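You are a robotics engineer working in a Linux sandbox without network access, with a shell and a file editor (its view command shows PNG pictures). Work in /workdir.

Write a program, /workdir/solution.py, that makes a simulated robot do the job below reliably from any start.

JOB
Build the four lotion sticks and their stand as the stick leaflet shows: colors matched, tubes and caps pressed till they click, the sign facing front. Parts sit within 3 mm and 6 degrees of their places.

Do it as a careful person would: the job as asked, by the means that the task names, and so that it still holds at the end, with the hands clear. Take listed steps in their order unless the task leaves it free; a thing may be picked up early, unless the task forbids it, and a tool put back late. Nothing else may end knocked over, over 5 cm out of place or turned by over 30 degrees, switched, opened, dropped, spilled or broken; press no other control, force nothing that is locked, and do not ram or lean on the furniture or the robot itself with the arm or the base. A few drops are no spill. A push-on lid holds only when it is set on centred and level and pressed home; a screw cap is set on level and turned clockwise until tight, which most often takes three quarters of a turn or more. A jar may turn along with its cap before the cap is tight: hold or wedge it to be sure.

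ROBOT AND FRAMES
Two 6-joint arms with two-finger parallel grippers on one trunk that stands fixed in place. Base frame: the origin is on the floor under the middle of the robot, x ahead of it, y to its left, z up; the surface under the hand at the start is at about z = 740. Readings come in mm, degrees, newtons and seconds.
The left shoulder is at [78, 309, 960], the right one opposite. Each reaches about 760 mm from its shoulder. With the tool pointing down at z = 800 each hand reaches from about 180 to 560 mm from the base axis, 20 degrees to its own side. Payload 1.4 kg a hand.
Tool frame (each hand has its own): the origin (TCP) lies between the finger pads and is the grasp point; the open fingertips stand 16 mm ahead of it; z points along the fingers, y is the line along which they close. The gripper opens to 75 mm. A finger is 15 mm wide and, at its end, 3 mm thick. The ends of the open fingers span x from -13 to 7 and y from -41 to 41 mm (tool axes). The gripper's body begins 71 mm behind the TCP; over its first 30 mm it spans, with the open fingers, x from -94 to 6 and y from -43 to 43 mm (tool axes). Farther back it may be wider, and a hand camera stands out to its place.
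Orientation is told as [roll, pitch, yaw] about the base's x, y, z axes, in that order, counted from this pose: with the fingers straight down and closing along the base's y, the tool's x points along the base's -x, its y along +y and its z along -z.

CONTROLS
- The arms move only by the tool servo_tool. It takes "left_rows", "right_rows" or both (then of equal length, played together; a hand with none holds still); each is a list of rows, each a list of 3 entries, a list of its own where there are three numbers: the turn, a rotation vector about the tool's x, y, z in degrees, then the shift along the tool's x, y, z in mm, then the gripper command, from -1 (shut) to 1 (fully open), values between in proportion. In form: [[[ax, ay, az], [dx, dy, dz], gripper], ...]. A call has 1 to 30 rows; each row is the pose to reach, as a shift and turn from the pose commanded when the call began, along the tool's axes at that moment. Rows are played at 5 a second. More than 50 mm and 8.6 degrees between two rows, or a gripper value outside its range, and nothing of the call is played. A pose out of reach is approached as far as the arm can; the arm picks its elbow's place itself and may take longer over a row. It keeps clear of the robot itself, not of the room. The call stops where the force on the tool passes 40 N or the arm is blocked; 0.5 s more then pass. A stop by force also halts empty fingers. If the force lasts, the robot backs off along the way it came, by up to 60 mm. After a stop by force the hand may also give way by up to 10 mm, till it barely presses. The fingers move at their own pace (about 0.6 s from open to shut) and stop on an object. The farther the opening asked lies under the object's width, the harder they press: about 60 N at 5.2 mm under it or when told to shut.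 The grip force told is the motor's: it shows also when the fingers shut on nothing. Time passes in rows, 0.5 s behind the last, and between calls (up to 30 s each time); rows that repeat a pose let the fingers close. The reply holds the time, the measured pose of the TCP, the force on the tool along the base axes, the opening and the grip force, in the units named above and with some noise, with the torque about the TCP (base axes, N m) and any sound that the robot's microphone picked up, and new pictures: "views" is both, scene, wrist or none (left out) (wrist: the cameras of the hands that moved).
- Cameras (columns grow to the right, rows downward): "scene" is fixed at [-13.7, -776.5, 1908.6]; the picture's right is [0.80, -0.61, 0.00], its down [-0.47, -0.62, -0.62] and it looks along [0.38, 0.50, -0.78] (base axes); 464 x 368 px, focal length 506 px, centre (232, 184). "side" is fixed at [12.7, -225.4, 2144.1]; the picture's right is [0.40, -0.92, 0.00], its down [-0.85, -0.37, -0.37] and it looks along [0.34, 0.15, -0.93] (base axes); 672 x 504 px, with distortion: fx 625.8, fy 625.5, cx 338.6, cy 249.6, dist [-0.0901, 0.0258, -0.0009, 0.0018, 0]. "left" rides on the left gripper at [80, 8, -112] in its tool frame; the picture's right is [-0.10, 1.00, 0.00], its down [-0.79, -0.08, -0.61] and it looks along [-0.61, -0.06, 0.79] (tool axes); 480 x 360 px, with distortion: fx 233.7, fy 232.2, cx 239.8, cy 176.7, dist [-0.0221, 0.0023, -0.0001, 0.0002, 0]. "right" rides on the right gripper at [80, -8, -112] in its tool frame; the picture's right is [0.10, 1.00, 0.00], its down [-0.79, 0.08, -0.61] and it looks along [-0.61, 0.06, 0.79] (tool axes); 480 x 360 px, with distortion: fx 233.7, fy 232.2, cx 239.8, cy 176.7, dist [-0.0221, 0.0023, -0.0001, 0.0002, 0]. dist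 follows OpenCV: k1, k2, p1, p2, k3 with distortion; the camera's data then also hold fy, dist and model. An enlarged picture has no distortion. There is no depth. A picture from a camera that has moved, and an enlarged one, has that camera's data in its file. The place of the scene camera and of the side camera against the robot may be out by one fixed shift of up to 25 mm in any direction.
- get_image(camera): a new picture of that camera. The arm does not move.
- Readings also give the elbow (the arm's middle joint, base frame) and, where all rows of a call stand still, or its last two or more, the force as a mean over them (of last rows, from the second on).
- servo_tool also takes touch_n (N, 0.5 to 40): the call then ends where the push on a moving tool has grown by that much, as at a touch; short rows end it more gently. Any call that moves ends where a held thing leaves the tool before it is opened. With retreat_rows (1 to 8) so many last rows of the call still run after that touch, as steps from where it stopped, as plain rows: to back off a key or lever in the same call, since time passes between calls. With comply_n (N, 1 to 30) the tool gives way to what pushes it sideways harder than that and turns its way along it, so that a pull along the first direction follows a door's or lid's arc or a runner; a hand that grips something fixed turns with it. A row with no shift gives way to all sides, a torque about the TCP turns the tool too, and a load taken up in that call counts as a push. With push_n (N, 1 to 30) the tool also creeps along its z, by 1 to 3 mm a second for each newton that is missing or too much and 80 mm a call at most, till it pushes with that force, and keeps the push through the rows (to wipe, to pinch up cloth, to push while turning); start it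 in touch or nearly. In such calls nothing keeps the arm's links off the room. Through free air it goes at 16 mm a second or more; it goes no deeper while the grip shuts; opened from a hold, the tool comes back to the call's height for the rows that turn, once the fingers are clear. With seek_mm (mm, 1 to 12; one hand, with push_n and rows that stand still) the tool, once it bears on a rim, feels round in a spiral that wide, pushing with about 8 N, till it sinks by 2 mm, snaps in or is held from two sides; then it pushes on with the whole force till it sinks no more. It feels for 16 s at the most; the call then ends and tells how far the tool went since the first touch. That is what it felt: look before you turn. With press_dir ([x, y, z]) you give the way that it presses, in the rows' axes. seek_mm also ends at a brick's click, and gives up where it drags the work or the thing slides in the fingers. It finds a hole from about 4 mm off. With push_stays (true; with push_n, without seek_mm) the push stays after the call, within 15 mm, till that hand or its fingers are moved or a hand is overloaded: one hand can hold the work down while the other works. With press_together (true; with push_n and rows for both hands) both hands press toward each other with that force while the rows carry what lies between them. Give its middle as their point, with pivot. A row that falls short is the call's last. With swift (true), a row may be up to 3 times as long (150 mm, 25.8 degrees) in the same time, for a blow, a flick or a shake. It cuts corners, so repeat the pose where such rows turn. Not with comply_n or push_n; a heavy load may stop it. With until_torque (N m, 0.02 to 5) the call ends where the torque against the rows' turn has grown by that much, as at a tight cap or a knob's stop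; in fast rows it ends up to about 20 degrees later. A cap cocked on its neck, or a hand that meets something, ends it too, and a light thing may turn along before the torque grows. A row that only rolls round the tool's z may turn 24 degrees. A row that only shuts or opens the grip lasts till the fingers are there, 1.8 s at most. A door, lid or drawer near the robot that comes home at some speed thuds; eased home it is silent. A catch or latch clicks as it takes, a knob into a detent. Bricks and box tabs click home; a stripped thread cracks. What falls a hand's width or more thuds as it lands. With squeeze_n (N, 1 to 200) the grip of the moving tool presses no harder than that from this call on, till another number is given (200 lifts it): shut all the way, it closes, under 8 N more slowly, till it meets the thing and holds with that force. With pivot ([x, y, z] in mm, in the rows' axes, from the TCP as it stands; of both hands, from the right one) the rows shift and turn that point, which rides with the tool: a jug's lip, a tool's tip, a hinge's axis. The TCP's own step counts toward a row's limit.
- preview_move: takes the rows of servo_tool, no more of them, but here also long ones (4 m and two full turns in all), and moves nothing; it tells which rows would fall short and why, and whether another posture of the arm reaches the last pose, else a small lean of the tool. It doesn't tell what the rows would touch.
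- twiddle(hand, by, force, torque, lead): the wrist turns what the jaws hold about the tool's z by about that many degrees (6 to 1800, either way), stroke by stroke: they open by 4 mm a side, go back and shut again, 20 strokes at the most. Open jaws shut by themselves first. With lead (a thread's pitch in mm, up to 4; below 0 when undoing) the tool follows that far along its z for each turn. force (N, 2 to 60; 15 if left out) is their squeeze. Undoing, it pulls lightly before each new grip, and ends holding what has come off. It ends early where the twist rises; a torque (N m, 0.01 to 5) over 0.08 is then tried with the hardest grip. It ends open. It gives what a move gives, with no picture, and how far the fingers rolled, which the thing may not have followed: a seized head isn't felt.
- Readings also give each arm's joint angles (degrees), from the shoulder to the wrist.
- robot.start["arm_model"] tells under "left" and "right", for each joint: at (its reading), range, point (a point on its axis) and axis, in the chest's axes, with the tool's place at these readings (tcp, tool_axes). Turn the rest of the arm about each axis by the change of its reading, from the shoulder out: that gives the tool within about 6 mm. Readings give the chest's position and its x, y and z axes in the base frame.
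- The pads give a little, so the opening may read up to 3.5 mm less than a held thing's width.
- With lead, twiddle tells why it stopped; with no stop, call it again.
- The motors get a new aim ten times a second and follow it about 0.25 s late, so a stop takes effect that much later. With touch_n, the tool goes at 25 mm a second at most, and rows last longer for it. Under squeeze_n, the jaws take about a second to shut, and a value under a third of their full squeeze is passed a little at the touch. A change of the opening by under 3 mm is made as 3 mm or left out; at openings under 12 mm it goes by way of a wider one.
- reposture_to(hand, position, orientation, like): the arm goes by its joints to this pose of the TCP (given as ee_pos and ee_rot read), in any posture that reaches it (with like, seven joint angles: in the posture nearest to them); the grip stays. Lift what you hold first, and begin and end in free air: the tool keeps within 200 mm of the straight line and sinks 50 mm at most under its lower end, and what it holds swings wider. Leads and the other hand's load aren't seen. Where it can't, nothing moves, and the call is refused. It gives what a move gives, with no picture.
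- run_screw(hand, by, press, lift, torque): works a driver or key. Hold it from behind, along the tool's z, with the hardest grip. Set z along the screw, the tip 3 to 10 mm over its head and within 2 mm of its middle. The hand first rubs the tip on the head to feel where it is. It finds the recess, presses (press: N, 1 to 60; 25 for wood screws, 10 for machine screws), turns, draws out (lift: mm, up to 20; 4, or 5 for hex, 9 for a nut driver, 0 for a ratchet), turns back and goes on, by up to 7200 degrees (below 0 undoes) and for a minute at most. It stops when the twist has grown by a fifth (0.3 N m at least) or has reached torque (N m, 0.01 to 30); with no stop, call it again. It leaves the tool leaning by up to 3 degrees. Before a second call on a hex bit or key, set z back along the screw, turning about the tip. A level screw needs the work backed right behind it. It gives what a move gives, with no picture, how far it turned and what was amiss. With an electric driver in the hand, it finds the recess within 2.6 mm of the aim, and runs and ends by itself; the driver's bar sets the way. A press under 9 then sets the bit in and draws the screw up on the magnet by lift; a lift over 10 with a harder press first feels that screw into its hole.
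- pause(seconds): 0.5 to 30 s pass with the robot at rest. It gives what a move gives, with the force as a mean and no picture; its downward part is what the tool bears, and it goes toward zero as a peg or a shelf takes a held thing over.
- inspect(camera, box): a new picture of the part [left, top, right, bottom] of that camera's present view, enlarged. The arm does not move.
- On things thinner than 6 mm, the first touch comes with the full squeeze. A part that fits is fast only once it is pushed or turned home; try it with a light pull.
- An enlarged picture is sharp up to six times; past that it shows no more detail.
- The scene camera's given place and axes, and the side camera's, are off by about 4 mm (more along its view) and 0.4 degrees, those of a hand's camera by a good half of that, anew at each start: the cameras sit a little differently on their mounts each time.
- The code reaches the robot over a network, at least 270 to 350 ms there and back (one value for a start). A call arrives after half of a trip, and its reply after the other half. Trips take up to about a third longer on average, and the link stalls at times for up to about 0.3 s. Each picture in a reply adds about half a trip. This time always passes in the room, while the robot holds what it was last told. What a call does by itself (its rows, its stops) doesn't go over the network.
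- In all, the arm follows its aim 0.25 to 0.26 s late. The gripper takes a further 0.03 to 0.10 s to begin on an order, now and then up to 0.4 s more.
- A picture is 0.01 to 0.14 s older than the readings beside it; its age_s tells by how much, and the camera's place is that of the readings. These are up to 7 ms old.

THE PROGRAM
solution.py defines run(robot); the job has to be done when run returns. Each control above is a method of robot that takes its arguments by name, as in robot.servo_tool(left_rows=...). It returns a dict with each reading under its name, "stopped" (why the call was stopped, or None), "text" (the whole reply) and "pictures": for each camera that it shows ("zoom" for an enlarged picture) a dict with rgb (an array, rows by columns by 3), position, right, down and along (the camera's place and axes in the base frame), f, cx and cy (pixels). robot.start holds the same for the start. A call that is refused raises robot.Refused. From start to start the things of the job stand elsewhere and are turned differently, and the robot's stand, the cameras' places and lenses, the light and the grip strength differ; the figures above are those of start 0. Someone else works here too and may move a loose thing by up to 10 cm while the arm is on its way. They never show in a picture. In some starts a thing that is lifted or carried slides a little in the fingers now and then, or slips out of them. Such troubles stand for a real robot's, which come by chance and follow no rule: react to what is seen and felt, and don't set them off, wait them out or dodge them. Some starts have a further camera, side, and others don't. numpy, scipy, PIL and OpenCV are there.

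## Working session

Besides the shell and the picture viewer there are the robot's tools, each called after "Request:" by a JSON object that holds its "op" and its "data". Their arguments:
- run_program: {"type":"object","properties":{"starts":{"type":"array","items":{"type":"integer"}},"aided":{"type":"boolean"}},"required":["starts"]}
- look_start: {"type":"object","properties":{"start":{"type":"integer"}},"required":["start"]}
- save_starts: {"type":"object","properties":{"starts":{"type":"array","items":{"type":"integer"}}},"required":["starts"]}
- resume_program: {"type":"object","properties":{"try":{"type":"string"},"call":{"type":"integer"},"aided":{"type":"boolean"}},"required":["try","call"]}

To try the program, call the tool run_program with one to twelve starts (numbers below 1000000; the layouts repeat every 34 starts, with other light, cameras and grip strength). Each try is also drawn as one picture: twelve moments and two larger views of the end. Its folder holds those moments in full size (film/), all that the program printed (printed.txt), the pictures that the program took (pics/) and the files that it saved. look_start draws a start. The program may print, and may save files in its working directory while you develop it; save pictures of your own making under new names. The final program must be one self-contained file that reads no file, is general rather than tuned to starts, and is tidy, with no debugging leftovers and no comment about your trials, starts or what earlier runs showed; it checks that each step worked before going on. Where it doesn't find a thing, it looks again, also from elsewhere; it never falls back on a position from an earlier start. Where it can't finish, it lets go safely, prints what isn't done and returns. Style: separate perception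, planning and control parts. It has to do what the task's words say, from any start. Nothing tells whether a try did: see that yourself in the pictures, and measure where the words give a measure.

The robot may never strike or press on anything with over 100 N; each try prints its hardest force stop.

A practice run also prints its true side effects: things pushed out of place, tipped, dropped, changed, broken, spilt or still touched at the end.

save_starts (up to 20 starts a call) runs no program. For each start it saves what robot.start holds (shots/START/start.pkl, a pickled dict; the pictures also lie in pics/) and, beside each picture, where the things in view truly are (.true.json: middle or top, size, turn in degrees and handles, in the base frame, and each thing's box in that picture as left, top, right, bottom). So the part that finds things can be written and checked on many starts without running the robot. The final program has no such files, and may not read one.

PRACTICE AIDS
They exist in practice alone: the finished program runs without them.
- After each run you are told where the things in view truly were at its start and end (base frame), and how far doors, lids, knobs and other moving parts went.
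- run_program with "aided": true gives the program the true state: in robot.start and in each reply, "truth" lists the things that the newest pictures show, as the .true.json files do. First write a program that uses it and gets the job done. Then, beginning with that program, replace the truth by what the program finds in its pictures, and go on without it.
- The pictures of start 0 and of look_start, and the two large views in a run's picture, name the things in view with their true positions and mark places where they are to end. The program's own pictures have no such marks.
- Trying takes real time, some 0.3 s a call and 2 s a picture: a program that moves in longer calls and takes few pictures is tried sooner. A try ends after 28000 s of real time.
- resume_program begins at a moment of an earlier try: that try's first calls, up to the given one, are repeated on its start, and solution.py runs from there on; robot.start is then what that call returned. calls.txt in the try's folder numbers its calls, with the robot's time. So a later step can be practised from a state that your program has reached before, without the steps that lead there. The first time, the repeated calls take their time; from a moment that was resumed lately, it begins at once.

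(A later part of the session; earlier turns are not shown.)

```bash
cd /workdir && cat src/40_planning.py src/42_handling.py
```

```text
# ======================================================================================
# Planning 1: ways through free air
# ======================================================================================


class Failed(Exception):
    """A step didn't work."""


class NoWay(Failed):
    """A hand can't get to a pose."""


def gap_between(first, second):
    """About the distance between two bodies, each a (shape, pose)."""
    relative = inverse(first[1]) @ second[1]
    apart = length(apply(relative, second[0].middle) - first[0].middle) - first[0].radius - second[0].radius
    if apart > 30:
        return apart
    gaps = [30.0]
    for shape, points in ((first[0], apply(relative, second[0].skin)),
                          (second[0], apply(inverse(relative), first[0].skin))):
        near = points[np.linalg.norm(points - shape.middle, axis=1) < shape.radius + 30]
        gaps += [shape.gap(near).min()] if len(near) else []
    return min(gaps)


# The table, the robot's base, and the leaflets at the back.
ROOM = (Shape().block((-200, -900, 0), (900, 900, TABLE_Z)),
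        Shape().block((-200, -460, 700), (130, 460, 830)),
        Shape().solid([(x, y, z) for x, z in ((700, TABLE_Z), (790, 1100), (900, TABLE_Z)) for y in (-900, 900)]))


def clearance(world, arm, tool, opening, ignore=(), loaded=False):
    """The least gap that a hand, if `loaded` with what it holds, would leave to anything."""
    own = [(hand_shape(round(opening)), tool), (CAMERA_ARM, tool)]
    points = apply(tool, np.vstack([shape.skin for shape, _ in own]))
    own += [(arm.held.shape, tool @ arm.held.place)] if loaded and arm.held else []
    others = [(thing.shape, thing.pose) for thing in world.known() if thing not in ignore and thing is not arm.held]
    if world.other(arm) not in ignore:
        others += [world.other(arm).hand, (CAMERA_ARM, world.other(arm).pose)]
    return min([gap_between(a, b) for a in own for b in others] + [shape.gap(points).min() for shape in ROOM])


def elbow_room(world, arm, angles):
    """About the gap that an arm would leave to the other arm, and its hand to its own shoulder."""
    other, own = world.other(arm), arm.chain.bones(angles)
    return min(cdist(np.vstack(own), np.vstack(other.chain.bones(other.angles))).min() - 120,
               cdist(own[0], own[2]).min() - 72)


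def straight(arm, goal, angles):
    """Joint angles along a straight line of the tool, or None where it leaves the arm's reach."""
    start = arm.pose_at(angles)
    step = difference(goal, start)
    count = int(max(length(step[:3]) / 20, length(step[3:]) / 6)) + 1
    path = []
    for k in range(1, count + 1):
        angles = arm.angles_for(nudge(start, step * k / count), angles)
        if angles is None:
            return None
        path.append(angles)
    return path


def swing(start, end):
    return list(np.linspace(start, end, int(abs(end - start).max() / 4) + 2)[1:])


def raised(arm, angles, height):
    """Joint angles that lift the tool to a height, drawing it in where the arm can't reach otherwise."""
    tool = arm.pose_at(angles)
    if tool[2, 3] >= height:
        return []
    inward = unit((arm.chain.foot - tool[:3, 3]) * (1, 1, 0))
    for back in (0, 20, 40, 70, 110):
        path = straight(arm, shift(Z * (height - tool[2, 3]) + back * inward) @ tool, angles)
        if path and arm.chain.slack(path[-1]) > 1:
            return path
    return None


def routes(world, arm, goal, opening):
    """Paths of joint angles that take the hand to a pose through free air: up, across as low as may be, and down."""
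    end = arm.angles_for(goal)
    if end is None:
        return
    ends = [(tool[:3, 3], clearance(world, arm, tool, opening, loaded=True)) for tool in (arm.pose, goal)]
    room = min([20] + [elbow_room(world, arm, angles) - 2 for angles in (arm.angles, end)])

    def free(angles):
        tool = arm.pose_at(angles)
        wanted = min([18] + [gap - 2 + 0.15 * length((tool[:3, 3] - place)[:2]) for place, gap in ends])
        return (lean(tool) > 80 and elbow_room(world, arm, angles) > room
                and clearance(world, arm, tool, opening, loaded=True) > wanted)

    ramps = []
    for height in (0, 850, 880, 920, 960, 1000, 1040, 1080):
        up, down = raised(arm, arm.angles, height), raised(arm, end, height)
        if up is not None and down is not None and (up or down or not height) and all(map(free, up + down)):
            ramps.append(([arm.angles] + up, down[::-1] + [end]))
    detours = np.random.default_rng(0).normal(size=(100, 6)) * np.linspace(0, 1, 100)[:, None] * (20, 30, 35, 25, 15, 15)
    for detour, (up, down) in itertools.product(detours, ramps):
        middle = np.clip((up[-1] + down[0]) / 2 + detour, *(arm.chain.limits + (1, -1)).T)
        across = swing(up[-1], middle) + swing(middle, down[0])
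        if all(map(free, across[2::4] + across)):
            yield up[1:] + across + down[1:]


def parking_pose(arm):
    return tool_pose((290, 350 * arm.side, 1000), 0, 5)


def is_parked(arm):
    return length(difference(parking_pose(arm), arm.pose)) < 40


def reaches(arm, *poses, slack=4.0):
    angles = None
    for pose in poses:
        angles = arm.angles_for(pose, angles)
        if angles is None or arm.chain.slack(angles) < slack:
            return False
    return True


def awkwardness(arm, tools):
    """How far tool poses are from the one that presses best: tilted 15 degrees away from the arm's foot."""
    outward = unit((tools[..., :3, 3] - arm.chain.foot) * (1, 1, 0))
    easy = outward * np.sin(np.radians(15)) - Z * np.cos(np.radians(15))
    tilt = np.arccos(np.clip((tools[..., :3, 2] * easy).sum(-1), -1, 1))
    roll = np.arccos(np.clip((tools[..., :3, 1] * cross(Z, outward)).sum(-1), -1, 1))
    return np.degrees(tilt + 0.15 * roll) + 0.05 * np.linalg.norm(tools[..., :3, 3] - arm.chain.foot, axis=-1)


def vantages(world, arm, points, but=(), across=None):
    """Poses, best first, from which a hand's camera sees points past its own fingers.

    The things `but` may hide the points; a line of sight at right angles to `across` is preferred.
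    """
    middle, sight = points.mean(0), unit(np.array([-0.27, 0.0, 1.0]))
    heading = bearing(middle - arm.chain.foot)
    tools = np.array([tool_pose(middle, heading + by, tilt) @ shift(-sight * distance - arm.mount[:3, 3])
                      for by in range(-75, 76, 15) for tilt in (10, 25, 38, 50) for distance in (250, 300, 350)])
    eyes = (tools @ arm.mount)[:, :3, 3]
    costs = 0.3 * awkwardness(arm, tools) + 0.15 * np.linalg.norm(eyes - middle, axis=1)
    if across is not None:
        costs += 40 * (unit((middle - eyes)[:, :2]) @ unit(across[:2])) ** 2
    bodies = [(thing.shape, thing.pose) for thing in world.known() if thing not in but and thing.kind != "tray"]
    bodies += [world.other(arm).hand, (CAMERA_ARM, world.other(arm).pose)]
    points, backs = points[::1 + len(points) // 40], [(shape, inverse(pose)) for shape, pose in bodies]
    for k, eye in enumerate(eyes):
        hidden = [shape.hides(apply(back, points), apply(back, eye), 1.0)
                  for shape, back in backs + [(hand_shape(round(WIDEST)), inverse(tools[k]))]]
        hidden += [~arm.lens.shows(arm.lens.pixels(apply(inverse(tools[k] @ arm.mount), points)), 20)]
        costs[k] += 100 * np.any(hidden, axis=0).mean()
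    return (tool for tool in tools[np.argsort(costs)]
            if reaches(arm, tool) and elbow_room(world, arm, arm.angles_for(tool)) > 40
            and clearance(world, arm, tool, WIDEST) > 22)


# ======================================================================================
# Planning 2: how to take a part, and where it goes
# ======================================================================================

WIDEST = 75.0
BACK_OFF = 45.0
LIFT = 40.0

# Where the pads take a part, how wide it is there and how hard they squeeze; how far above its seat it
# must come in, meets the seat's mouth and is let go; and whether it clicks home.
Handling = namedtuple("Handling", "height width squeeze clear mouth short snaps")
HANDLING = {
    "dial": Handling(37, 5.4, 20, WELL_DEPTH, WELL_DEPTH, 0, False),
    "tube": Handling(30, 30.4, 40, 39, 7, 0, True),
    "refill": Handling(49, 23, 15, 45, 45, 12, False),
    "cap": Handling(20, 32, 40, 23, 10, 0, True),
    "post": Handling(122, 16, 40, SOCKET_DEPTH, SOCKET_DEPTH, 0, False),
    "sign": Handling(52, 4, 40, 50, 50, 0, False),
}
SEAT_HEIGHTS = {"dial": 0.0, "tube": 18.0, "refill": 25.0, "cap": 60.0}

Transfer = namedtuple("Transfer", "arm pick hold end")


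def stick_seat(part):
    """Where a part of a stick belongs, in the stand's axes."""
    return shift(*WELLS[part.colour], STAND_TOP - WELL_DEPTH + SEAT_HEIGHTS[part.kind])


def post_seat(socket):
    """The post's slot faces the other socket."""
    return standing(*socket, STAND_TOP - SOCKET_DEPTH, 0 if socket[0] < 0 else 180)


SIGN_SEAT = shift(0, SOCKETS[0][1], STAND_TOP - SOCKET_DEPTH + SLOT_FLOOR)


def turned(seat, step, cost=0.0):
    """A seat in all its turns about the vertical as (cost, pose); `cost` is per degree."""
    return [(cost * abs(yaw), seat @ turn(Z * yaw)) for yaw in range(step - 180, 181, step)]


def seats_for(world, part):
    """(cost, pose in the stand's axes) of the seats that will do for a part.

    A tube's label should face the front; a post that no hand can turn far enough may go in crosswise first.
    """
    if part.kind == "sign":
        return [(0, SIGN_SEAT)]
    if part.kind == "post":
        return turned(post_seat(SOCKETS[world.parts["post"].index(part)]), 90, 1.0)
    return turned(stick_seat(part), 15, 5.0 * (part.kind == "tube"))


def home(world, part):
    """A part's place in the finished build, in the stand's axes."""
    return min(seats_for(world, part), key=lambda option: option[0])[1]


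def bases_of(world, part):
    """The parts that a part goes onto or into."""
    kind = {"tube": "dial", "refill": "tube", "cap": "tube", "sign": "post"}.get(part.kind)
    return [base for base in world.parts.get(kind, []) if base.colour == part.colour]


def true_seat(world, part, seat):
    """A seat in the base frame, moved sideways to where the mouth of the part below it is seen."""
    bases = bases_of(world, part)
    mouths = sorted((apply(base.place, Z * (seat[2, 3] + HANDLING[part.kind].mouth - base.place[2, 3]))
                     for base in bases), key=lambda mouth: mouth[0])
    if bases:
        yaw = bearing(mouths[1] - mouths[0]) if part.kind == "sign" else yaw_of(seat)
        seat = standing(*np.mean(mouths, axis=0)[:2], seat[2, 3], yaw)
    return world.stand.pose @ seat


def offset(part, pose):
    """How far a part's foot is beside, and how far above, where a pose would have it."""
    ends = np.outer((-1, 1), X) * {"sign": 95, "post": 8}.get(part.kind, 0)
    misses = apply(part.pose, ends) - apply(pose, ends)
    return np.linalg.norm(misses[:, :2], axis=1).max(), misses[:, 2].max()


def sits_right(part, pose):
    """Whether a part is down in a seat at this pose."""
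    miss = apply(inverse(pose), part.middle) - part.shape.middle
    return length(miss[:2]) < 3 and -8 < miss[2] < 3 and lean(part.pose) < 5


def free_spots(world):
    """(cost, pose) of places on the bare table for a part, best where both hands reach."""
    taken = cKDTree(np.vstack([thing.skin[:, :2] for thing in world.known() if thing.carrier not in world.arms]))
    spots = [np.array([x, y]) for x in range(230, 600, 60) for y in range(-435, 436, 60)]
    return [(0.1 * length(spot - (470, -15)), pose) for spot in spots if taken.query(spot)[0] > 50
            for _, pose in turned(standing(*spot, TABLE_Z), 30)]


def holds(part):
    """The ways to hold a part, as poses of the tool in its axes."""
    step = {"post": 90, "sign": 180}.get(part.kind, 15)
    tilts = (16,) if part.kind == "sign" else (8, 15, 22, 30, 38, 45)
    return np.array([turn(Z * heading) @ tool_pose(Z * HANDLING[part.kind].height, 0, tilt) @ shift(-PAD)
                     for heading in range(0, 360, step) for tilt in tilts])


def picks(part, hold):
    """(cost, pose) of a part as the fingers may take it: the thin sign squares up once it is lifted."""
    if part.kind != "sign":
        return [(0, np.eye(4))]
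    return [(1.5 * abs(over) + 3 * abs(yaw), nudge(np.eye(4), np.r_[0, 0, 0, over, 0, yaw], apply(hold, PAD)))
            for over in range(-39, 40, 3) for yaw in range(-15, 16, 5)]


def can_take(world, arm, part, tool):
    return (reaches(arm, tool, tool @ shift(0, 0, -BACK_OFF), shift(Z * LIFT) @ tool)
            and all(clearance(world, arm, tool @ shift(0, 0, -back), HANDLING[part.kind].width + 22,
                              [part, *world.arms]) > 2 for back in (0, 20)))


def can_set(world, arm, part, tool):
    handling = HANDLING[part.kind]
    return (reaches(arm, tool, tool @ shift(0, 0, -BACK_OFF), shift(Z * (handling.clear + 18)) @ tool)
            and clearance(world, arm, shift(Z * handling.short) @ tool, handling.width + 10, [part, *world.arms]) > 0)


def plan_transfer(world, part, goals):
    """The easiest way to bring a part to one of the goals, given as (cost, pose), or None."""
    options, ends = [], np.array([end for _, end in goals])
    for arm in world.arms:
        if arm.held is part:
            starts = [(0, None, inverse(part.place))]
        elif part.carrier in world.arms:
            continue
        else:
            starts = [(cost + awkwardness(arm, part.pose @ pick @ hold), pick, hold)
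                      for hold in holds(part) for cost, pick in picks(part, hold)]
        for first, pick, hold in starts:
            options += [(first + cost + last, Transfer(arm, pick, hold, end))
                        for (cost, end), last in zip(goals, awkwardness(arm, ends @ hold))]
    verdicts = {}

    def passes(test, arm, tool):
        key = (test, arm, tuple(np.round(tool, 2).ravel()))
        if key not in verdicts:
            verdicts[key] = test(world, arm, part, tool)
        return verdicts[key]

    for _, plan in sorted(options, key=lambda option: option[0]):
        if ((plan.pick is None or passes(can_take, plan.arm, part.pose @ plan.pick @ plan.hold))
                and passes(can_set, plan.arm, plan.end @ plan.hold)):
            return plan
    return None


# ======================================================================================
# Planning 3: sliding the stand to where both hands reach it
# ======================================================================================

WORK_PLACE = standing(295, -15, TABLE_Z, -90)
PINCH_OPENING = 52.0


def at_work_place(stand):
    miss = difference(WORK_PLACE, stand.pose)
    return length(miss[:2]) < 18 and abs(miss[5]) < 7


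def stand_path(world):
    """Poses along which the stand slides to the work place, as far from other things as it can."""
    stand, step = world.stand, np.array([15.0, 15.0, 10.0])
    corner = np.array([*WORK_PLACE[:2, 3], yaw_of(WORK_PLACE)]) - step * (5, 20, 0)
    size = np.array([32, 38, 36])
    cells = np.indices(size).reshape(3, -1).T
    others = [thing.skin[:, :2] for thing in world.known() if stand not in (thing, thing.carrier)]
    others = cKDTree(np.vstack(others + [[(x, y) for x in (140, 710) for y in range(-600, 600, 5)]]))
    rim = np.unique(stand.shape.skin[:, :2].round(-1), axis=0)
    plane = np.stack(np.meshgrid(np.arange(0, 900, 4), np.arange(-600, 500, 4), indexing="ij"), -1)
    room = others.query(plane)[0]
    gaps = np.zeros(size)
    for k in range(size[2]):
        points = (corner + step * cells[k::size[2]])[:, None, :2] + rim @ turn(Z * (corner[2] + k * step[2]))[:2, :2].T
        index = np.round((points - plane[0, 0]) / 4).astype(int)
        gaps[:, :, k] = room[index[..., 0], index[..., 1]].min(1).reshape(size[:2])
    price = 1 + (25 / (gaps.ravel() + 2)) ** 4
    links = []
    for move in itertools.product((-1, 0, 1), repeat=3):
        to = cells + move
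        inside = np.flatnonzero(((to >= 0) & (to < size))[:, :2].all(1))
        to = np.ravel_multi_index(to[inside].T, size, mode="wrap")
        links.append((length(move) * (price[inside] + price[to]), inside, to))
    weights, rows, columns = map(np.concatenate, zip(*links))

    def cell(pose):
        index = np.round((np.array([*pose[:2, 3], yaw_of(pose)]) - corner) / step).astype(int)
        return np.ravel_multi_index(index, size, mode=("clip", "clip", "wrap"))

    onward = dijkstra(coo_matrix((weights, (rows, columns))), indices=cell(WORK_PLACE), return_predecessors=True)[1]
    nodes = [cell(stand.pose)]
    while onward[nodes[-1]] >= 0:
        nodes.append(onward[nodes[-1]])
    path = np.vstack([[*stand.pose[:2, 3], yaw_of(stand.pose)], corner + step * cells[nodes[1:] or nodes]])
    path[:, 2] = np.unwrap(path[:, 2], period=360)
    path[1:-1] = (path[:-2] + path[1:-1] + path[2:]) / 3
    return [standing(x, y, stand.pose[2, 3], yaw) for x, y, yaw in path]


def stand_pinches():
    """Poses of the tool, in the stand's axes, that pinch the wood beside the wells with the fingertips."""
    wells = np.array(list(WELLS.values()))
    sites = [(spot, (90, -90)) for spot in (wells[1:] + wells[:-1]) / 2]
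    sites += [((x, -41.4), (0, 180)) for x, _ in wells]
    return [tool_pose((*spot, STAND_TOP - WELL_DEPTH + 1.5 + 0.07 * tilt), heading, tilt) @ shift(0, 0, -16)
            for spot, headings in sites for heading in headings for tilt in (0, 12, 24)]


def plan_drag(world):
    """The hand and pinch that take the stand farthest on its way, and the stand's poses that far."""
    stand, path, options = world.stand, stand_path(world), []
    for arm, pinch in itertools.product(world.arms, stand_pinches()):
        if reaches(arm, path[0] @ pinch, path[0] @ pinch @ shift(0, 0, -BACK_OFF)):
            angles, count = None, 0
            for pose in path:
                angles = arm.angles_for(pose @ pinch, angles)
                if angles is None or arm.chain.slack(angles) < 4:
                    break
                count += 1
            strain = awkwardness(arm, np.array(path[:count]) @ pinch).mean() + 0.1 * length(pinch[:2, 3])
            options.append((strain / 10 - count - 5 * (count == len(path)), count, arm, pinch))
    riders = [thing for thing in world.known() if stand in (thing, thing.carrier)] + world.arms
    for _, count, arm, pinch in sorted(options, key=lambda option: option[0]):
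        if (count > 1 and clearance(world, arm, path[0] @ pinch, PINCH_OPENING, [stand, *world.arms]) > 3
                and all(clearance(world, arm, pose @ pinch, PINCH_OPENING, riders) > 8 for pose in path[:count:2])):
            return arm, pinch, path[1:count]
    raise Failed("no hand can move the stand")
```

```bash
cd /workdir && cat src/50_control.py src/55_looking.py
```

```text
# ======================================================================================
# Control 1: moving the arms
# ======================================================================================

ROW_MM, ROW_DEGREES = 42.0, 7.5
SWERVE = np.array([0.45, 0, 0, 0, 0.6, 0.8])


def downward(arm, force):
    """The options of a move that presses straight down."""
    return {"push_n": force, "press_dir": (-arm.pose[2, :3]).tolist()}


class Driver:
    """Moves the arms and takes pictures."""

    def __init__(self, robot):
        self.robot = robot
        pictures = {name: robot.get_image(camera=name)["pictures"][name] for name in ("left", "right")}
        self.world = World(robot.start, pictures)
        self.asked = {arm.name: WIDEST for arm in self.world.arms}
        self.sounds = []

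    def call(self, name, **arguments):
        reply = getattr(self.robot, name)(**arguments)
        for arm in self.world.arms:
            if f"{arm.name}_ee_pos" in reply:
                arm.read(reply)
        self.sounds += [line for line in reply["text"].splitlines() if line.startswith("heard")]
        for arm in self.world.arms:
            part = arm.held
            if part and (arm.opening < HANDLING[part.kind].width / 2
                         or f"{arm.name} hand): the held thing left" in (reply.get("stopped") or "")):
                part.lose()
                arm.held = None
                raise Failed(f"the {part.name} isn't in the fingers")
        return reply

    def heard_click(self):
        return any(word in sound for sound in self.sounds for word in ("snap", "click"))

    def rows(self, arm, readings):
        """Poses, as the arm would read them, as the argument of a move."""
        back, grip = inverse(arm.reading), 2 * self.asked[arm.name] / WIDEST - 1
        return {f"{arm.name}_rows": [[turn_of(back @ pose).tolist(), (back @ pose)[:3, 3].tolist(), grip]
                                     for pose in readings]}

    def play(self, arm, readings, **options):
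        return self.call("servo_tool", **self.rows(arm, readings), **options)

    def allows(self, arm, path):
        """Whether the robot finds a path of joint angles clear of itself."""
        readings = [arm.chain.forward(angles)[0] for angles in path[::-(1 + len(path) // 30)][::-1]]
        return "would meet" not in self.robot.preview_move(**self.rows(arm, readings))["text"]

    def follow(self, arm, path, pace=ROW_MM, rest=0, **options):
        """Moves through joint angles at `pace` mm a row; False if the move was stopped."""
        knots = np.array([arm.angles] + list(path))
        poses = [arm.chain.forward(angles)[0] for angles in knots]
        steps = [difference(b, a) for a, b in zip(poses, poses[1:])]
        cost = np.cumsum([0] + [max(length(s[:3]) / pace, length(s[3:]) / ROW_DEGREES, 1e-6) for s in steps])
        marks = np.linspace(0, cost[-1], int(cost[-1]) + 2)[1:]
        rows = [arm.chain.forward(angles)[0] for angles in np.transpose([np.interp(marks, cost, k) for k in knots.T])]
        rows += rows[-1:] * rest
        while rows:
            first, rows = rows[:29], rows[29:]
            if self.play(arm, first, **options)["stopped"]:
                return False
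        return True

    def travel(self, arm, goal, opening=None):
        """Goes to a pose through free air."""
        if opening is not None:
            self.asked[arm.name] = opening
        paths = itertools.islice(routes(self.world, arm, goal, max(arm.opening, self.asked[arm.name])), 12)
        path = next((path for path in paths if self.allows(arm, path)), None)
        if path is None:
            raise NoWay(f"the {arm.name} hand has no free way to {np.round(goal[:3, 3])}")
        arrived = self.follow(arm, path, 32 if arm.held else ROW_MM, rest=1)
        if not arrived or length(difference(goal, arm.pose)) > 25:
            raise NoWay(f"the {arm.name} hand was stopped on its way")

    def park(self, arm, first=True):
        """Takes a hand out of the way; the other one goes before it if it is shut in."""
        try:
            if not is_parked(arm):
                self.travel(arm, parking_pose(arm))
        except NoWay:
            if not first:
                raise
            self.park(self.world.other(arm), False)
            self.park(arm, False)

    def line(self, arm, *goals, pace=15.0, **options):
        """Goes straight through poses; False if the move was stopped."""
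        path = [arm.angles]
        for goal in goals:
            leg = straight(arm, goal, path[-1])
            if leg is None:
                raise NoWay(f"the {arm.name} hand can't reach {np.round(goal[:3, 3])}")
            path += leg
        return self.follow(arm, path[1:], pace, **options)

    def settle(self, arm, goal, within, at=PAD):
        """Corrects what friction and sag have left of the way to a pose, as it shows at a point of the tool."""
        for _ in range(4):
            miss = apply(goal, at) - apply(arm.pose, at)
            if length(miss[:2]) < within and abs(miss[2]) < 1.2 and length(difference(goal, arm.pose)[3:]) < 1.0:
                break
            self.line(arm, goal)

    def land(self, arm, goal, height=8.0):
        """Comes down on a pose slowly, each joint always from the same side, so that friction acts alike."""
        end = arm.angles_for(goal, arm.angles)
        top = arm.angles_for(shift(Z * height) @ goal, arm.angles)
        if end is None or top is None:
            raise NoWay(f"the {arm.name} hand can't reach {np.round(goal[:3, 3])}")
        rows = [arm.chain.forward(end + (top - end) * down + SWERVE * aside)[0]
                for down, aside in zip((1, 1, 0.83, 0.66, 0.5, 0.33, 0.16, 0), (0.5, 1, 0.75, 0.5, 0.25, 0, 0, 0))]
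        return not self.play(arm, rows)["stopped"]

    def grip(self, arm, opening, **options):
        self.asked[arm.name] = opening
        self.play(arm, [arm.reading] * 2, **options)

    def push(self, arm, force, rows, aside=(0, 0), **options):
        """Creeps down till the tool pushes with a force."""
        self.play(arm, [shift(*aside, 0) @ arm.reading] * rows, **downward(arm, force), **options)

    def relax(self, arm):
        """Takes the strain out of the soft arm, so that it won't spring when it lets go."""
        self.push(arm, 1, 5, comply_n=1)

    def picture(self, arm, points=None, margin=8.0):
        """A picture of a hand's camera, enlarged so that it just holds the points."""
        if points is None:
            return View(self.call("get_image", camera=arm.name)["pictures"][arm.name], arm.gain)
        seen = apply(inverse(arm.camera), points)
        pixels, size = arm.lens.pixels(seen), arm.lens.size
        extra = margin * arm.lens.focal[0] / max(seen[:, 2].min(), 50)
        low, high = np.clip(pixels.min(0) - extra, 0, size), np.clip(pixels.max(0) + extra, 0, size)
        half = size / 2 * np.clip(((high - low) / size).max(), 1 / 6, 1)
        middle = np.clip((low + high) / 2, half, size - half)
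        box = [int(round(value)) for value in (*(middle - half), *(middle + half))]
        return View(self.call("inspect", camera=arm.name, box=box)["pictures"]["zoom"], arm.gain)


# ======================================================================================
# Control 2: looking for things
# ======================================================================================


def on_table(point, margin):
    return 150 - margin < point[0] < 700 + margin and -680 - margin < point[1] < 560 + margin


def white_balance(arm, view):
    """The gains that give the mat in front of the robot its usual colour."""
    spots = [(x, y, TABLE_Z) for x in range(190, 380, 8) for y in range(-500, 460, 8)]
    spots = apply(inverse(arm.camera), spots)
    eye = arm.mount[:3, 3]
    free = view.shows(view.pixels(spots)) & ~arm.hand[0].hides(apply(arm.mount, spots), eye, 3)
    return np.divide(MATERIALS["mat"][0], np.median(view.sample(view.pixels(spots[free])[None])[0], axis=0) + 1)


def upright_rests(thing):
    yaws = {"stand": range(0, 360, 6), "tray": range(-120, -59, 4), "sign": range(0, 360, 6), "post": range(0, 90, 15)}
    return [standing(0, 0, TABLE_Z if thing.kind in ("stand", "tray") else TRAY_Z, yaw)
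            for yaw in yaws.get(thing.kind, [0])]


class Scout:
    """Finds and measures things with the hands' cameras."""

    def __init__(self, driver):
        self.driver, self.world = driver, driver.world

    def look(self, arm, things, points=None, margin=10.0):
        """Measures things anew in one enlarged picture of them, or of the points; returns what was seen."""
        view = self.driver.picture(arm, np.vstack([t.skin for t in things]) if points is None else points, margin)
        seen = []
        for thing in things:
            if thing not in seen:
                seen += self.world.measure(arm, view, thing)
        return seen

    def go_to_see(self, arm, points, but=(), across=None):
        """Takes a hand to where its camera sees the points; False if there is no such place."""
        for tool in itertools.islice(vantages(self.world, arm, points, but, across), 8):
            try:
                self.driver.travel(arm, tool, WIDEST)
                return True
            except NoWay:
                continue
        return False

    def free_arms(self, point):
        return sorted((arm for arm in self.world.arms if not arm.held), key=lambda arm: length(arm.chain.foot - point))

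    def confirm(self, thing, eyes=(), test=lambda: True):
        """Whether a thing is about where it is thought to be and passes a test.

        The hands `eyes` look from where they are; if that leaves a doubt, the free ones look from elsewhere.
        """
        if thing in [seen for arm in eyes for seen in self.look(arm, [thing], margin=20)] and test():
            return True
        for arm in self.free_arms(thing.middle):
            self.driver.park(self.world.other(arm))
            if self.go_to_see(arm, thing.skin, [thing]) and thing in self.look(arm, [thing], margin=20) and test():
                return True
        return False

    def guesses(self, arm, view, thing, allowed=on_table):
        others = [other for other in self.world.known() if other is not thing and other.kind != "tray"]
        found = search(view, arm.camera, thing.shape, thing.material, upright_rests(thing), allowed,
                       self.world.in_the_way(arm.camera, [thing]),
                       [other.skin for other in others if other.material == thing.material])
        if thing.kind not in ("stand", "tray"):
            found = [(score, shift(Z * (self.world.floor(pose[:3, 3]) - TRAY_Z)) @ pose) for score, pose in found]
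        return [(score, pose) for score, pose in found if thing.kind == "tray"
                or all(gap_between((thing.shape, pose), (other.shape, other.pose)) > -4 for other in others)]

    def best_match(self, arm, view, thing, poses, spread):
        """Puts a thing at the pose that fits a picture best, and returns that match."""
        matches = []
        for pose in poses:
            thing.put(pose, spread)
            matches.append((pose, self.world.match(arm, view, [thing])))
        thing.place, match = max(matches, key=lambda pair: pair[1].fit.support[0] * min(pair[1].fit.seen[0], 0.6))
        return match

    def find(self, arm, view, thing, allowed=on_table):
        """Looks for a thing in a picture and checks the best guesses in enlarged ones."""
        world, tried = self.world, []
        for score, pose in self.guesses(arm, view, thing, allowed):
            near = apply(pose, thing.shape.middle)
            if score < 0.2 or len(tried) == 3:
                break
            if any(length(near - other) < 20 for other in tried):
                continue
            tried.append(near)
            close = self.driver.picture(arm, apply(pose, thing.shape.skin), 20)
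            guesses = self.guesses(arm, close, thing, lambda point, margin: length((point - near)[:2]) < 30 + margin)
            match = self.best_match(arm, close, thing, [pose] + [guess for _, guess in guesses[:4]], SPOTTED)
            if match.fit.support[0] > 0.6 and match.fit.seen[0] > 0.6:
                if thing.kind == "tray":
                    pose = nudge(thing.pose, match.fit.values[6:])
                    pose = arm.camera @ inverse(nudge(arm.camera, match.fit.values[:6])) @ pose
                    thing.place = standing(*pose[:2, 3], TABLE_Z, yaw_of(pose))
                else:
                    world.accept(match)
                if thing.kind != "post" or self.find_slot(arm, thing):
                    return True
            thing.place = None
        return False

    def find_slot(self, arm, post):
        """Turns a post's model so that its slot is where a picture of its top shows it; False if none does."""
        view = self.driver.picture(arm, post.skin[post.shape.skin[:, 2] > 100], 6)
        if post not in self.world.measure(arm, view, post):
            return False
        places = [place for _, place in turned(post.place, 90)]
        shades = [slot_shade(view, inverse(arm.camera) @ pose) for _, pose in turned(post.pose, 90)]
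        darkest, second = sorted(shades)[:2]
        if darkest < 0.7 * second:
            post.place = places[np.argmin(shades)]
        return darkest < 0.7 * second

    def survey(self):
        """Looks for whatever isn't known from a few high places."""
        world, driver = self.world, self.driver
        for arm, tray in zip(world.arms, world.trays):
            kinds = ("dial", "tube", "post") if arm.side > 0 else ("cap", "refill", "sign")
            wanted = [world.stand, tray] + [part for kind in kinds for part in world.parts[kind]]
            middle = 320 * arm.side - 50
            for place, heading, tilt in (((370, 90 * arm.side - 50, 1020), -15 * arm.side, 14),
                                         ((350, middle, 1030), 0, 10), ((420, middle, 1060), 0, 30),
                                         ((420, middle + 70, 1060), 0, 30), ((420, middle - 70, 1060), 0, 30)):
                driver.travel(arm, tool_pose(place, heading, tilt))
                view = driver.picture(arm)
                if world.stand.known:
                    world.measure(arm, view, world.stand)
                for thing in wanted:
                    if not thing.known and (thing is world.stand or place[1] * arm.side > 150):
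                        self.find(arm, view, thing, lambda p, m: on_table(p, m) and (
                            thing.kind != "tray" or p[1] * arm.side > 0))
                if all(thing.known for thing in wanted):
                    break
            driver.park(arm)
        for tube in world.parts["tube"]:
            if tube.known and world.trays[0].known:
                tube.place = standing(*tube.place[:3, 3], yaw_of(world.trays[0].pose))

    def balance_colours(self):
        for arm in self.world.arms:
            self.driver.travel(arm, tool_pose((300, 300 * arm.side, 1000), 0), WIDEST)
            arm.gain = white_balance(arm, self.driver.picture(arm))

    def locate(self, thing):
        """Finds a thing that isn't known: first from here, then round where it was last seen, then all over."""
        world, driver = self.world, self.driver
        if thing.known:
            return
        hints = [] if thing.last_seen is None else [thing.last_seen]
        if any(self.seek(arm, thing) for spot in hints for arm in self.free_arms(spot)[:1]):
            return
        for spot in hints * 2 + [(x, y) for x in (520, 300) for y in (-50, 250, -350)]:
            area = np.array([(spot[0] + x, spot[1] + y, TABLE_Z + 20)
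                             for x, y in itertools.product(range(-100, 101, 50), repeat=2)])
            for arm in self.free_arms(area[12]):
                if length((arm.chain.foot - area[12])[:2]) < 720:
                    driver.park(world.other(arm))
                    if self.go_to_see(arm, area, across=area[12] - arm.camera[:3, 3]) and self.seek(arm, thing):
                        return
        raise Failed(f"the {thing.name} is nowhere to be seen")

    def seek(self, arm, thing):
        view = self.driver.picture(arm)
        if self.world.stand.known:
            self.world.measure(arm, view, self.world.stand)
        return self.find(arm, view, thing)
```

```bash
cd /workdir && cat src/35_world.py src/32_search.py
```

```text
# ======================================================================================
# Perception 3: where the things are, and where the hands truly are
# ======================================================================================

# Spreads of a pose (x, y, z and the turns about them) for a thing that has just been ...
SPOTTED = (25, 25, 0.2, 0.2, 0.2, 8)
SHIFTED = (4, 4, 0.1, 0.1, 0.1, 2)
SLID_ALONG = (7, 7, 0.6, 0.2, 0.2, 5)
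TOUCHED = (0.6, 0.6, 0.05, 0.05, 0.05, 0.3)
SEATED = (0.7, 0.7, 1.5, 1.2, 1.2, 2)
UPRIGHT = (0.3, 0.3, 0.2, 0.1, 0.1, 1)
ROCKED = (0.3, 0.3, 0.1, 0.7, 0.7, 0)
NUDGED = (1.5, 1.5, 3, 3, 3, 2)
GRIPPED = (2, 0.15, 2, 0.4, 3, 0.4)
CARRIED = (1, 0.03, 1, 0.1, 1.5, 0.1)
SLID = (4, 0.1, 6, 0.3, 10, 0.3)


class Belief:
    """The covariance of one Kalman filter over the errors of both arms and the places of all things."""

    def __init__(self):
        self.covariance = np.zeros((0, 0))

    def allot(self, spread):
        block = slice(len(self.covariance), len(self.covariance) + len(spread))
        self.covariance = block_diag(self.covariance, np.diag(np.square(spread)))
        return block

    def forget(self, block, keep=0.0):
        self.covariance[block] *= keep
        self.covariance[:, block] *= keep

    def loosen(self, block, root):
        self.covariance[block, block] += root @ root.T

    def widen(self, block, slopes):
        """Slopes by a block of the state as slopes by the whole state."""
        whole = np.zeros((len(slopes), len(self.covariance)))
        whole[:, block] = slopes
        return whole

    def learn(self, slopes, before, values, after):
        """The step of the state once slopes @ state, of covariance `before`, is found to be `values`."""
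        gain = np.linalg.solve(before, slopes @ self.covariance).T
        self.covariance += gain @ (after - before) @ gain.T
        self.covariance = (self.covariance + self.covariance.T) / 2
        return gain @ values


class Thing:
    """`place` is a thing's pose on its carrier, which is an arm, the stand, or None for the table."""

    def __init__(self, name, kind, shape, material, belief, colour=None):
        self.name, self.kind, self.shape, self.colour = name, kind, shape, colour
        self.material, self.belief = MATERIAL[material], belief
        self.block = belief.allot(SPOTTED)
        self.carrier = self.place = self.last_seen = None
        self.built = False

    @property
    def known(self):
        return self.place is not None and (not isinstance(self.carrier, Thing) or self.carrier.known)

    @property
    def pose(self):
        return self.carrier.pose @ self.place if self.carrier else self.place

    @property
    def middle(self):
        return apply(self.pose, self.shape.middle)

    @property
    def skin(self):
        return apply(self.pose, self.shape.skin)

    def put(self, pose, spread, carrier=None):
        self.carrier, self.place = carrier, inverse(carrier.pose) @ pose if carrier else pose
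        self.belief.forget(self.block)
        self.loosen(spread)

    def lose(self):
        self.last_seen = self.middle if self.known else self.last_seen
        self.carrier = self.place = None
        self.built = False

    def loosen(self, spread):
        """Allows for a further move; a held thing turns about the pads, any other about its foot."""
        arm = self.place[:3, 3] - PAD if isinstance(self.carrier, Arm) else np.zeros(3)
        self.belief.loosen(self.block, lever(arm) * spread)

    def slopes(self):
        """How the thing shifts and turns with the filter's state."""
        if not self.carrier:
            return self.belief.widen(self.block, np.eye(6))
        frame = self.carrier.pose
        return (self.belief.widen(self.block, block_diag(frame[:3, :3], frame[:3, :3]))
                + lever(self.pose[:3, 3] - frame[:3, 3]) @ self.carrier.slopes())


class Arm:
    """An arm's readings, their errors, and from both the tool's true `pose`.

    The errors are those of the joints, of the arm's foot, a drift that changes as the arm moves,
    and the camera's seat.
    """

    BENT, FOOT, DRIFT, SEAT = slice(0, 6), slice(6, 9), slice(9, 15), slice(15, 21)
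    SPREAD = np.repeat([1.5, 2.5, 12, 1.0, 0.25, 1.8, 0.2], 3)
    BACKLASH = np.repeat([0.3, 0.06], 3)

    def __init__(self, name, start, picture, belief):
        self.name, self.belief = name, belief
        self.side = 1 if name == "left" else -1
        chest = shift(start["chest position"])
        chest[:3, :3] = Rotation.from_matrix(np.array(start["chest axes"]).T).as_matrix()
        self.chain = Chain(start["arm_model"][name], chest)
        self.errors = np.zeros(len(self.SPREAD))
        self.block = belief.allot(self.SPREAD)
        self.angles = self.held = None
        self.gain = np.ones(3)
        self.read(start)
        self.lens = View(picture)
        self.mount = inverse(self.reading) @ self.lens.pose

    def read(self, reply):
        self.reading = shift(reply[f"{self.name}_ee_pos"]) @ DOWN
        angles = Rotation.from_euler("xyz", reply[f"{self.name}_ee_rot"], degrees=True)
        self.reading[:3, :3] = angles.as_matrix() @ self.reading[:3, :3]
        self.opening = reply[f"{self.name}_gripper_width"]
        told = np.array(reply[f"{self.name}_joint angles"], float)[JOINTS]
        exact = self.chain.refine(self.reading, told)
        before, self.angles = self.angles, told if exact is None else exact
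        if before is not None:
            keep = np.exp(-length(self.angles - before) / 60)
            self.errors[self.DRIFT] *= keep
            drift = slice(self.block.start + self.DRIFT.start, self.block.start + self.DRIFT.stop)
            self.belief.forget(drift, keep)
            self.belief.loosen(drift, np.diag(self.SPREAD[self.DRIFT] * np.sqrt(1 - keep ** 2) + self.BACKLASH))
        self.pose = self.pose_at(self.angles)

    def correct(self, step):
        self.errors += step
        self.pose = self.pose_at(self.angles)

    def pose_at(self, angles):
        bent = self.chain.forward(angles + self.errors[self.BENT])[0]
        return nudge(shift(self.errors[self.FOOT]) @ bent, self.errors[self.DRIFT])

    def angles_for(self, pose, near=None):
        goal = shift(-self.errors[self.FOOT]) @ nudge(pose, -self.errors[self.DRIFT])
        if near is None:
            return self.chain.solve(goal, self.errors[self.BENT])
        return self.chain.refine(goal, near, self.errors[self.BENT])

    @property
    def camera(self):
        return self.pose @ nudge(self.mount, self.errors[self.SEAT])

    def slopes(self):
        """How the tool shifts and turns with the filter's state."""
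        joints = self.chain.jacobian(self.angles + self.errors[self.BENT], self.pose[:3, 3] - self.errors[self.FOOT])
        return self.belief.widen(self.block, np.hstack([joints, np.eye(6)[:, :3], np.eye(6), np.zeros((6, 6))]))

    def camera_slopes(self):
        seat = np.hstack([np.zeros((6, self.SEAT.start)), block_diag(self.pose[:3, :3], self.pose[:3, :3])])
        return lever(self.camera[:3, 3] - self.pose[:3, 3]) @ self.slopes() + self.belief.widen(self.block, seat)

    @property
    def hand(self):
        return hand_shape(round(self.opening)), self.pose


class World:
    def __init__(self, start, pictures):
        self.belief = Belief()
        self.arms = [Arm(name, start, pictures[name], self.belief) for name in ("left", "right")]
        self.things = []
        self.stand = self.add("stand", "stand", stand_shape(), "wood")
        self.trays = [self.add(f"{arm.name} tray", "tray", tray_shape(), "tray") for arm in self.arms]
        self.parts = {kind: [self.add(f"{colour} {kind}", kind, make(colour), shade + colour, colour)
                             for colour in COLOURS]
                      for kind, make, shade in (("dial", dial_shape, ""), ("tube", tube_shape, ""),
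                                                ("refill", refill_shape, "pale "), ("cap", cap_shape, ""))}
        self.parts["post"] = [self.add(f"{order} post", "post", post_shape(), "wood") for order in ("first", "second")]
        self.parts["sign"] = [self.add("sign", "sign", sign_shape(), "wood")]

    def add(self, name, kind, shape, material, colour=None):
        self.things.append(Thing(name, kind, shape, material, self.belief, colour))
        return self.things[-1]

    def known(self):
        return [thing for thing in self.things if thing.known]

    def other(self, arm):
        return self.arms[arm is self.arms[0]]

    def floor(self, point):
        """The height of the tray or table under a point."""
        for tray in self.trays:
            if not tray.known or tray.shape.gap(apply(inverse(tray.pose), [(*point[:2], TABLE_Z + 2)]))[0] < 0:
                return TRAY_Z
        return TABLE_Z

    def in_the_way(self, camera, but=()):
        """Everything that can hide things from a camera, in that camera's axes."""
        bodies = [arm.hand for arm in self.arms]
        bodies += [(thing.shape, thing.pose) for thing in self.known() if thing not in but and thing.kind != "tray"]
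        return [(shape, inverse(camera) @ pose) for shape, pose in bodies]

    def neighbours(self, arm, view, target, most=7):
        """The stand and the parts nearest to a thing, as far as a picture shows them."""
        back = inverse(arm.camera)
        things = [thing for thing in self.known() if thing is not target and thing.kind != "tray"
                  and not (thing.built and thing.kind == "refill") and 30 < apply(back, thing.middle)[2] < 500
                  and view.shows(view.pixels(apply(back, thing.skin))).mean() > (0.05 if thing is self.stand else 0.3)]
        return sorted(things, key=lambda thing: (thing is not self.stand, length(thing.middle - target.middle)))[:most]

    def match(self, arm, view, things):
        """Fits the things and the camera to a picture, led by the first thing; learns nothing yet."""
        camera, poses = arm.camera, [thing.pose for thing in things]
        slopes = np.vstack([arm.camera_slopes()] + [thing.slopes() for thing in things])
        noise = [model_noise(thing.shape, thing.middle - camera[:3, 3]) for thing in things]
        before = slopes @ self.belief.covariance @ slopes.T + block_diag(CAMERA_NOISE, *noise)

        def layers_of(values):
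            back = inverse(nudge(camera, values[:6]))
            return [Layer(view, thing.shape, back @ nudge(pose, step), back[:3, 2])
                    for thing, pose, step in zip(things, poses, values[6:].reshape(-1, 6))]

        return Match(things, slopes, before, align_shapes(layers_of, before, self.in_the_way(camera, things)))

    def accept(self, match):
        step = self.belief.learn(match.slopes, match.before, match.fit.values, match.fit.covariance)
        for arm in self.arms:
            arm.correct(step[arm.block])
        for thing in self.known():
            thing.place = nudge(thing.place, step[thing.block])

    def measure(self, arm, view, target):
        """Refines a thing, its neighbours and the arm's errors from a picture.

        Returns the things that were seen, or none if that thing isn't at or near its place.
        """
        covariance = self.belief.covariance.copy()
        for _ in range(2):
            match = self.match(arm, view, [target] + self.neighbours(arm, view, target))
            if match.fit.seen[0] < HIDDEN:
                break
            good = [target] + [thing for thing, support in zip(match.things[1:], match.fit.support[1:]) if support > FITS]
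            if len(good) < len(match.things):
                match = self.match(arm, view, good)
            if match.fit.support[0] > FITS:
                self.accept(match)
                return good
            target.loosen(SLID if target.carrier in self.arms else NUDGED if target.carrier else SHIFTED)
        self.belief.covariance = covariance
        return []


Match = namedtuple("Match", "things slopes before fit")
FITS, HIDDEN = 0.5, 0.05
CAMERA_NOISE = np.diag(np.repeat([0.1, 0.04], 3) ** 2)


def model_noise(shape, sight):
    """The covariance of what a fit gets wrong because the model isn't quite the thing."""
    return block_diag(0.1 ** 2 * np.eye(3) + 0.003 ** 2 * np.outer(sight, sight),
                      np.degrees(0.15 / shape.radius) ** 2 * np.eye(3))


def align_shapes(layers_of, covariance, hidden_by):
    """Like fit_shapes, but first slides the picture of the first shape as far as it may be off."""
    def pixel(values):
        layer = layers_of(values)[0]
        return layer.view.pixels(apply(layer.pose, layer.shape.middle))

    start = np.zeros(len(covariance))
    centre = pixel(start)
    slopes = np.zeros((2, len(start)))
    slopes[:, :12] = np.stack([(pixel(0.01 * step) - centre) / 0.01 for step in np.eye(len(start))[:12]], 1)
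    spread = slopes @ covariance @ slopes.T + np.eye(2)
    span = min(3 * np.sqrt(np.linalg.eigvalsh(spread)[-1]), 90)
    while span > 5:
        first, *others = layers_of(start)
        offset, _ = slide(*first, hidden_by + [(other.shape, other.pose) for other in others], span)
        start = start + covariance @ slopes.T @ np.linalg.solve(spread, offset)
        span /= 6
    return fit_shapes(layers_of, covariance, hidden_by, 10, start)


def edge_map(view, inner, outer, direction, slack):
    """Where an edge from one material to another, in one of 16 directions, lies within `slack` pixels."""
    key = (inner, outer, direction, slack)
    if key not in view.maps:
        if "slopes" not in view.maps:
            scale = 4 * (view.rgb.mean(2, keepdims=True) + 30)
            across, down = (cv2.Sobel(view.rgb, -1, *order) / scale for order in ((1, 0), (0, 1)))
            view.maps["slopes"] = [(a * b).sum(2) for a, b in ((across, across), (across, down), (down, down))]
        xx, xy, yy = view.maps["slopes"]
        c, s = np.float32([np.cos(direction * np.pi / 8), np.sin(direction * np.pi / 8)])
        squared = np.maximum(0, c * c * xx + 2 * c * s * xy + s * s * yy - 4 * (s * s * xx - 2 * c * s * xy + c * c * yy))
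        edges = squared / (squared + 0.08 ** 2)
        for material, by in ((inner, 2.5), (outer, -2.5)):
            if material < HOLE:
                edges *= np.minimum(1, 2 * np.roll(view.map(material), (round(by * s), round(by * c)), (0, 1)))
        view.maps[key] = cv2.blur(cv2.dilate(edges, np.ones((slack + 1,) * 2, np.uint8)), (slack + 1,) * 2)
    return view.maps[key]


def slide(view, shape, pose, up, hidden_by, span):
    """The shift in the picture, up to `span` pixels, that best lays a shape on edges, and its score."""
    contour, seen = visible_contour(view, shape, pose, up, hidden_by)
    if len(contour.points) < 12:
        return np.zeros(2), 0.0
    contour = pick(contour, slice(None, None, 1 + len(contour.points) // 150))
    pixels, normals, share = trace(view, contour, pose)
    slack = int(np.clip(2 * round(np.ptp(pixels, axis=0).max() / 80), 2, 8))
    count = int(np.clip(span / slack, 1, 12))
    shifts = np.array(list(itertools.product(np.linspace(-span, span, 2 * count + 1), repeat=2)))
    places = np.clip(np.round(pixels[:, None] + shifts), 0, view.size - 1).astype(int)
    directions = np.round(np.arctan2(normals[:, 1], normals[:, 0]) * 8 / np.pi).astype(int) % 16
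    scores = sum(weight * edge_map(view, *kind, slack)[place[:, 1], place[:, 0]]
                 for weight, place, *kind in zip(share, places, contour.inner, contour.outer, directions))
    return shifts[scores.argmax()], scores.max() / (share.sum() + 3) * min(1.0, 0.3 + seen)


def slot_shade(view, pose):
    """How bright a post's top is, against beside it, where a pose in the camera's axes has the slot."""
    spots = apply(pose, [[(x, y + side, POST_HEIGHT) for x in (3, 4.5, 6) for y in (-0.8, 0, 0.8)]
                         for side in (0, -5.3, 5.3)])
    if unit(-spots[0, 0]) @ pose[:3, 2] < 0.2 or not view.shows(view.pixels(spots)).all():
        return 1.0
    slot, *beside = view.sample(view.pixels(spots)).mean((1, 2)) + 1
    return slot / min(beside)


def search(view, camera, shape, material, rests, allowed, hidden_by, taken):
    """Guesses (score, pose), best first, for a shape that rests in one of the poses `rests`.

    Each patch of its main material is tried with each way of resting; `allowed` tells which places
    count, and `taken` lists the points of other things of that material.
    """
    back, eye, up = inverse(camera), camera[:3, 3], camera[2, :3]

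    def placed(rest, pixel):
        middle, ray = apply(rest, shape.middle), camera[:3, :3] @ view.rays(pixel)[0]
        return shift(eye + ray * (middle[2] - eye[2]) / min(ray[2], -0.05) - middle) @ rest

    ground = [1.2 * view.map(MATERIAL[name]) for name in ("tray", "mat") if MATERIAL[name] != material]
    mask = np.uint8(view.map(material) > np.maximum(0.25, np.max(ground, axis=0)))
    for points in (apply(back, points) for points in taken):
        if points[:, 2].min() > 20:
            outline = cv2.convexHull(np.int32(np.round(view.pixels(points))))
            cv2.polylines(cv2.fillConvexPoly(mask, outline, 0), [outline], True, 0, 5)
    mask = cv2.morphologyEx(mask, cv2.MORPH_OPEN, np.ones((2, 2), np.uint8))
    _, _, stats, centres = cv2.connectedComponentsWithStats(mask)
    patches = []
    for (_, _, width, height, area), centre in zip(stats[1:], centres[1:]):
        middle = apply(placed(rests[0], centre), shape.middle)
        size = shape.radius * view.focal[0] / max(apply(back, middle)[2], 30)
        if area > max(8, 0.008 * size ** 2) and allowed(middle, shape.radius):
            patches.append((area, centre, size, max(width, height)))
    guesses = []
    for _, centre, size, extent in sorted(patches, key=lambda patch: -patch[0])[:8]:
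        for rest in rests:
            offset, score = slide(view, shape, back @ placed(rest, centre), up, hidden_by, max(0.6 * size, 0.4 * extent))
            guesses.append((score, rest, centre + offset, size))
    results = []
    for _, rest, pixel, size in sorted(guesses, key=lambda guess: -guess[0])[:12]:
        offset, score = slide(view, shape, back @ placed(rest, pixel), up, hidden_by, max(3, 0.12 * size))
        pose = placed(rest, pixel + offset)
        if allowed(apply(pose, shape.middle), 0):
            results.append((score, pose))
    return sorted(results, key=lambda result: -result[0])
```

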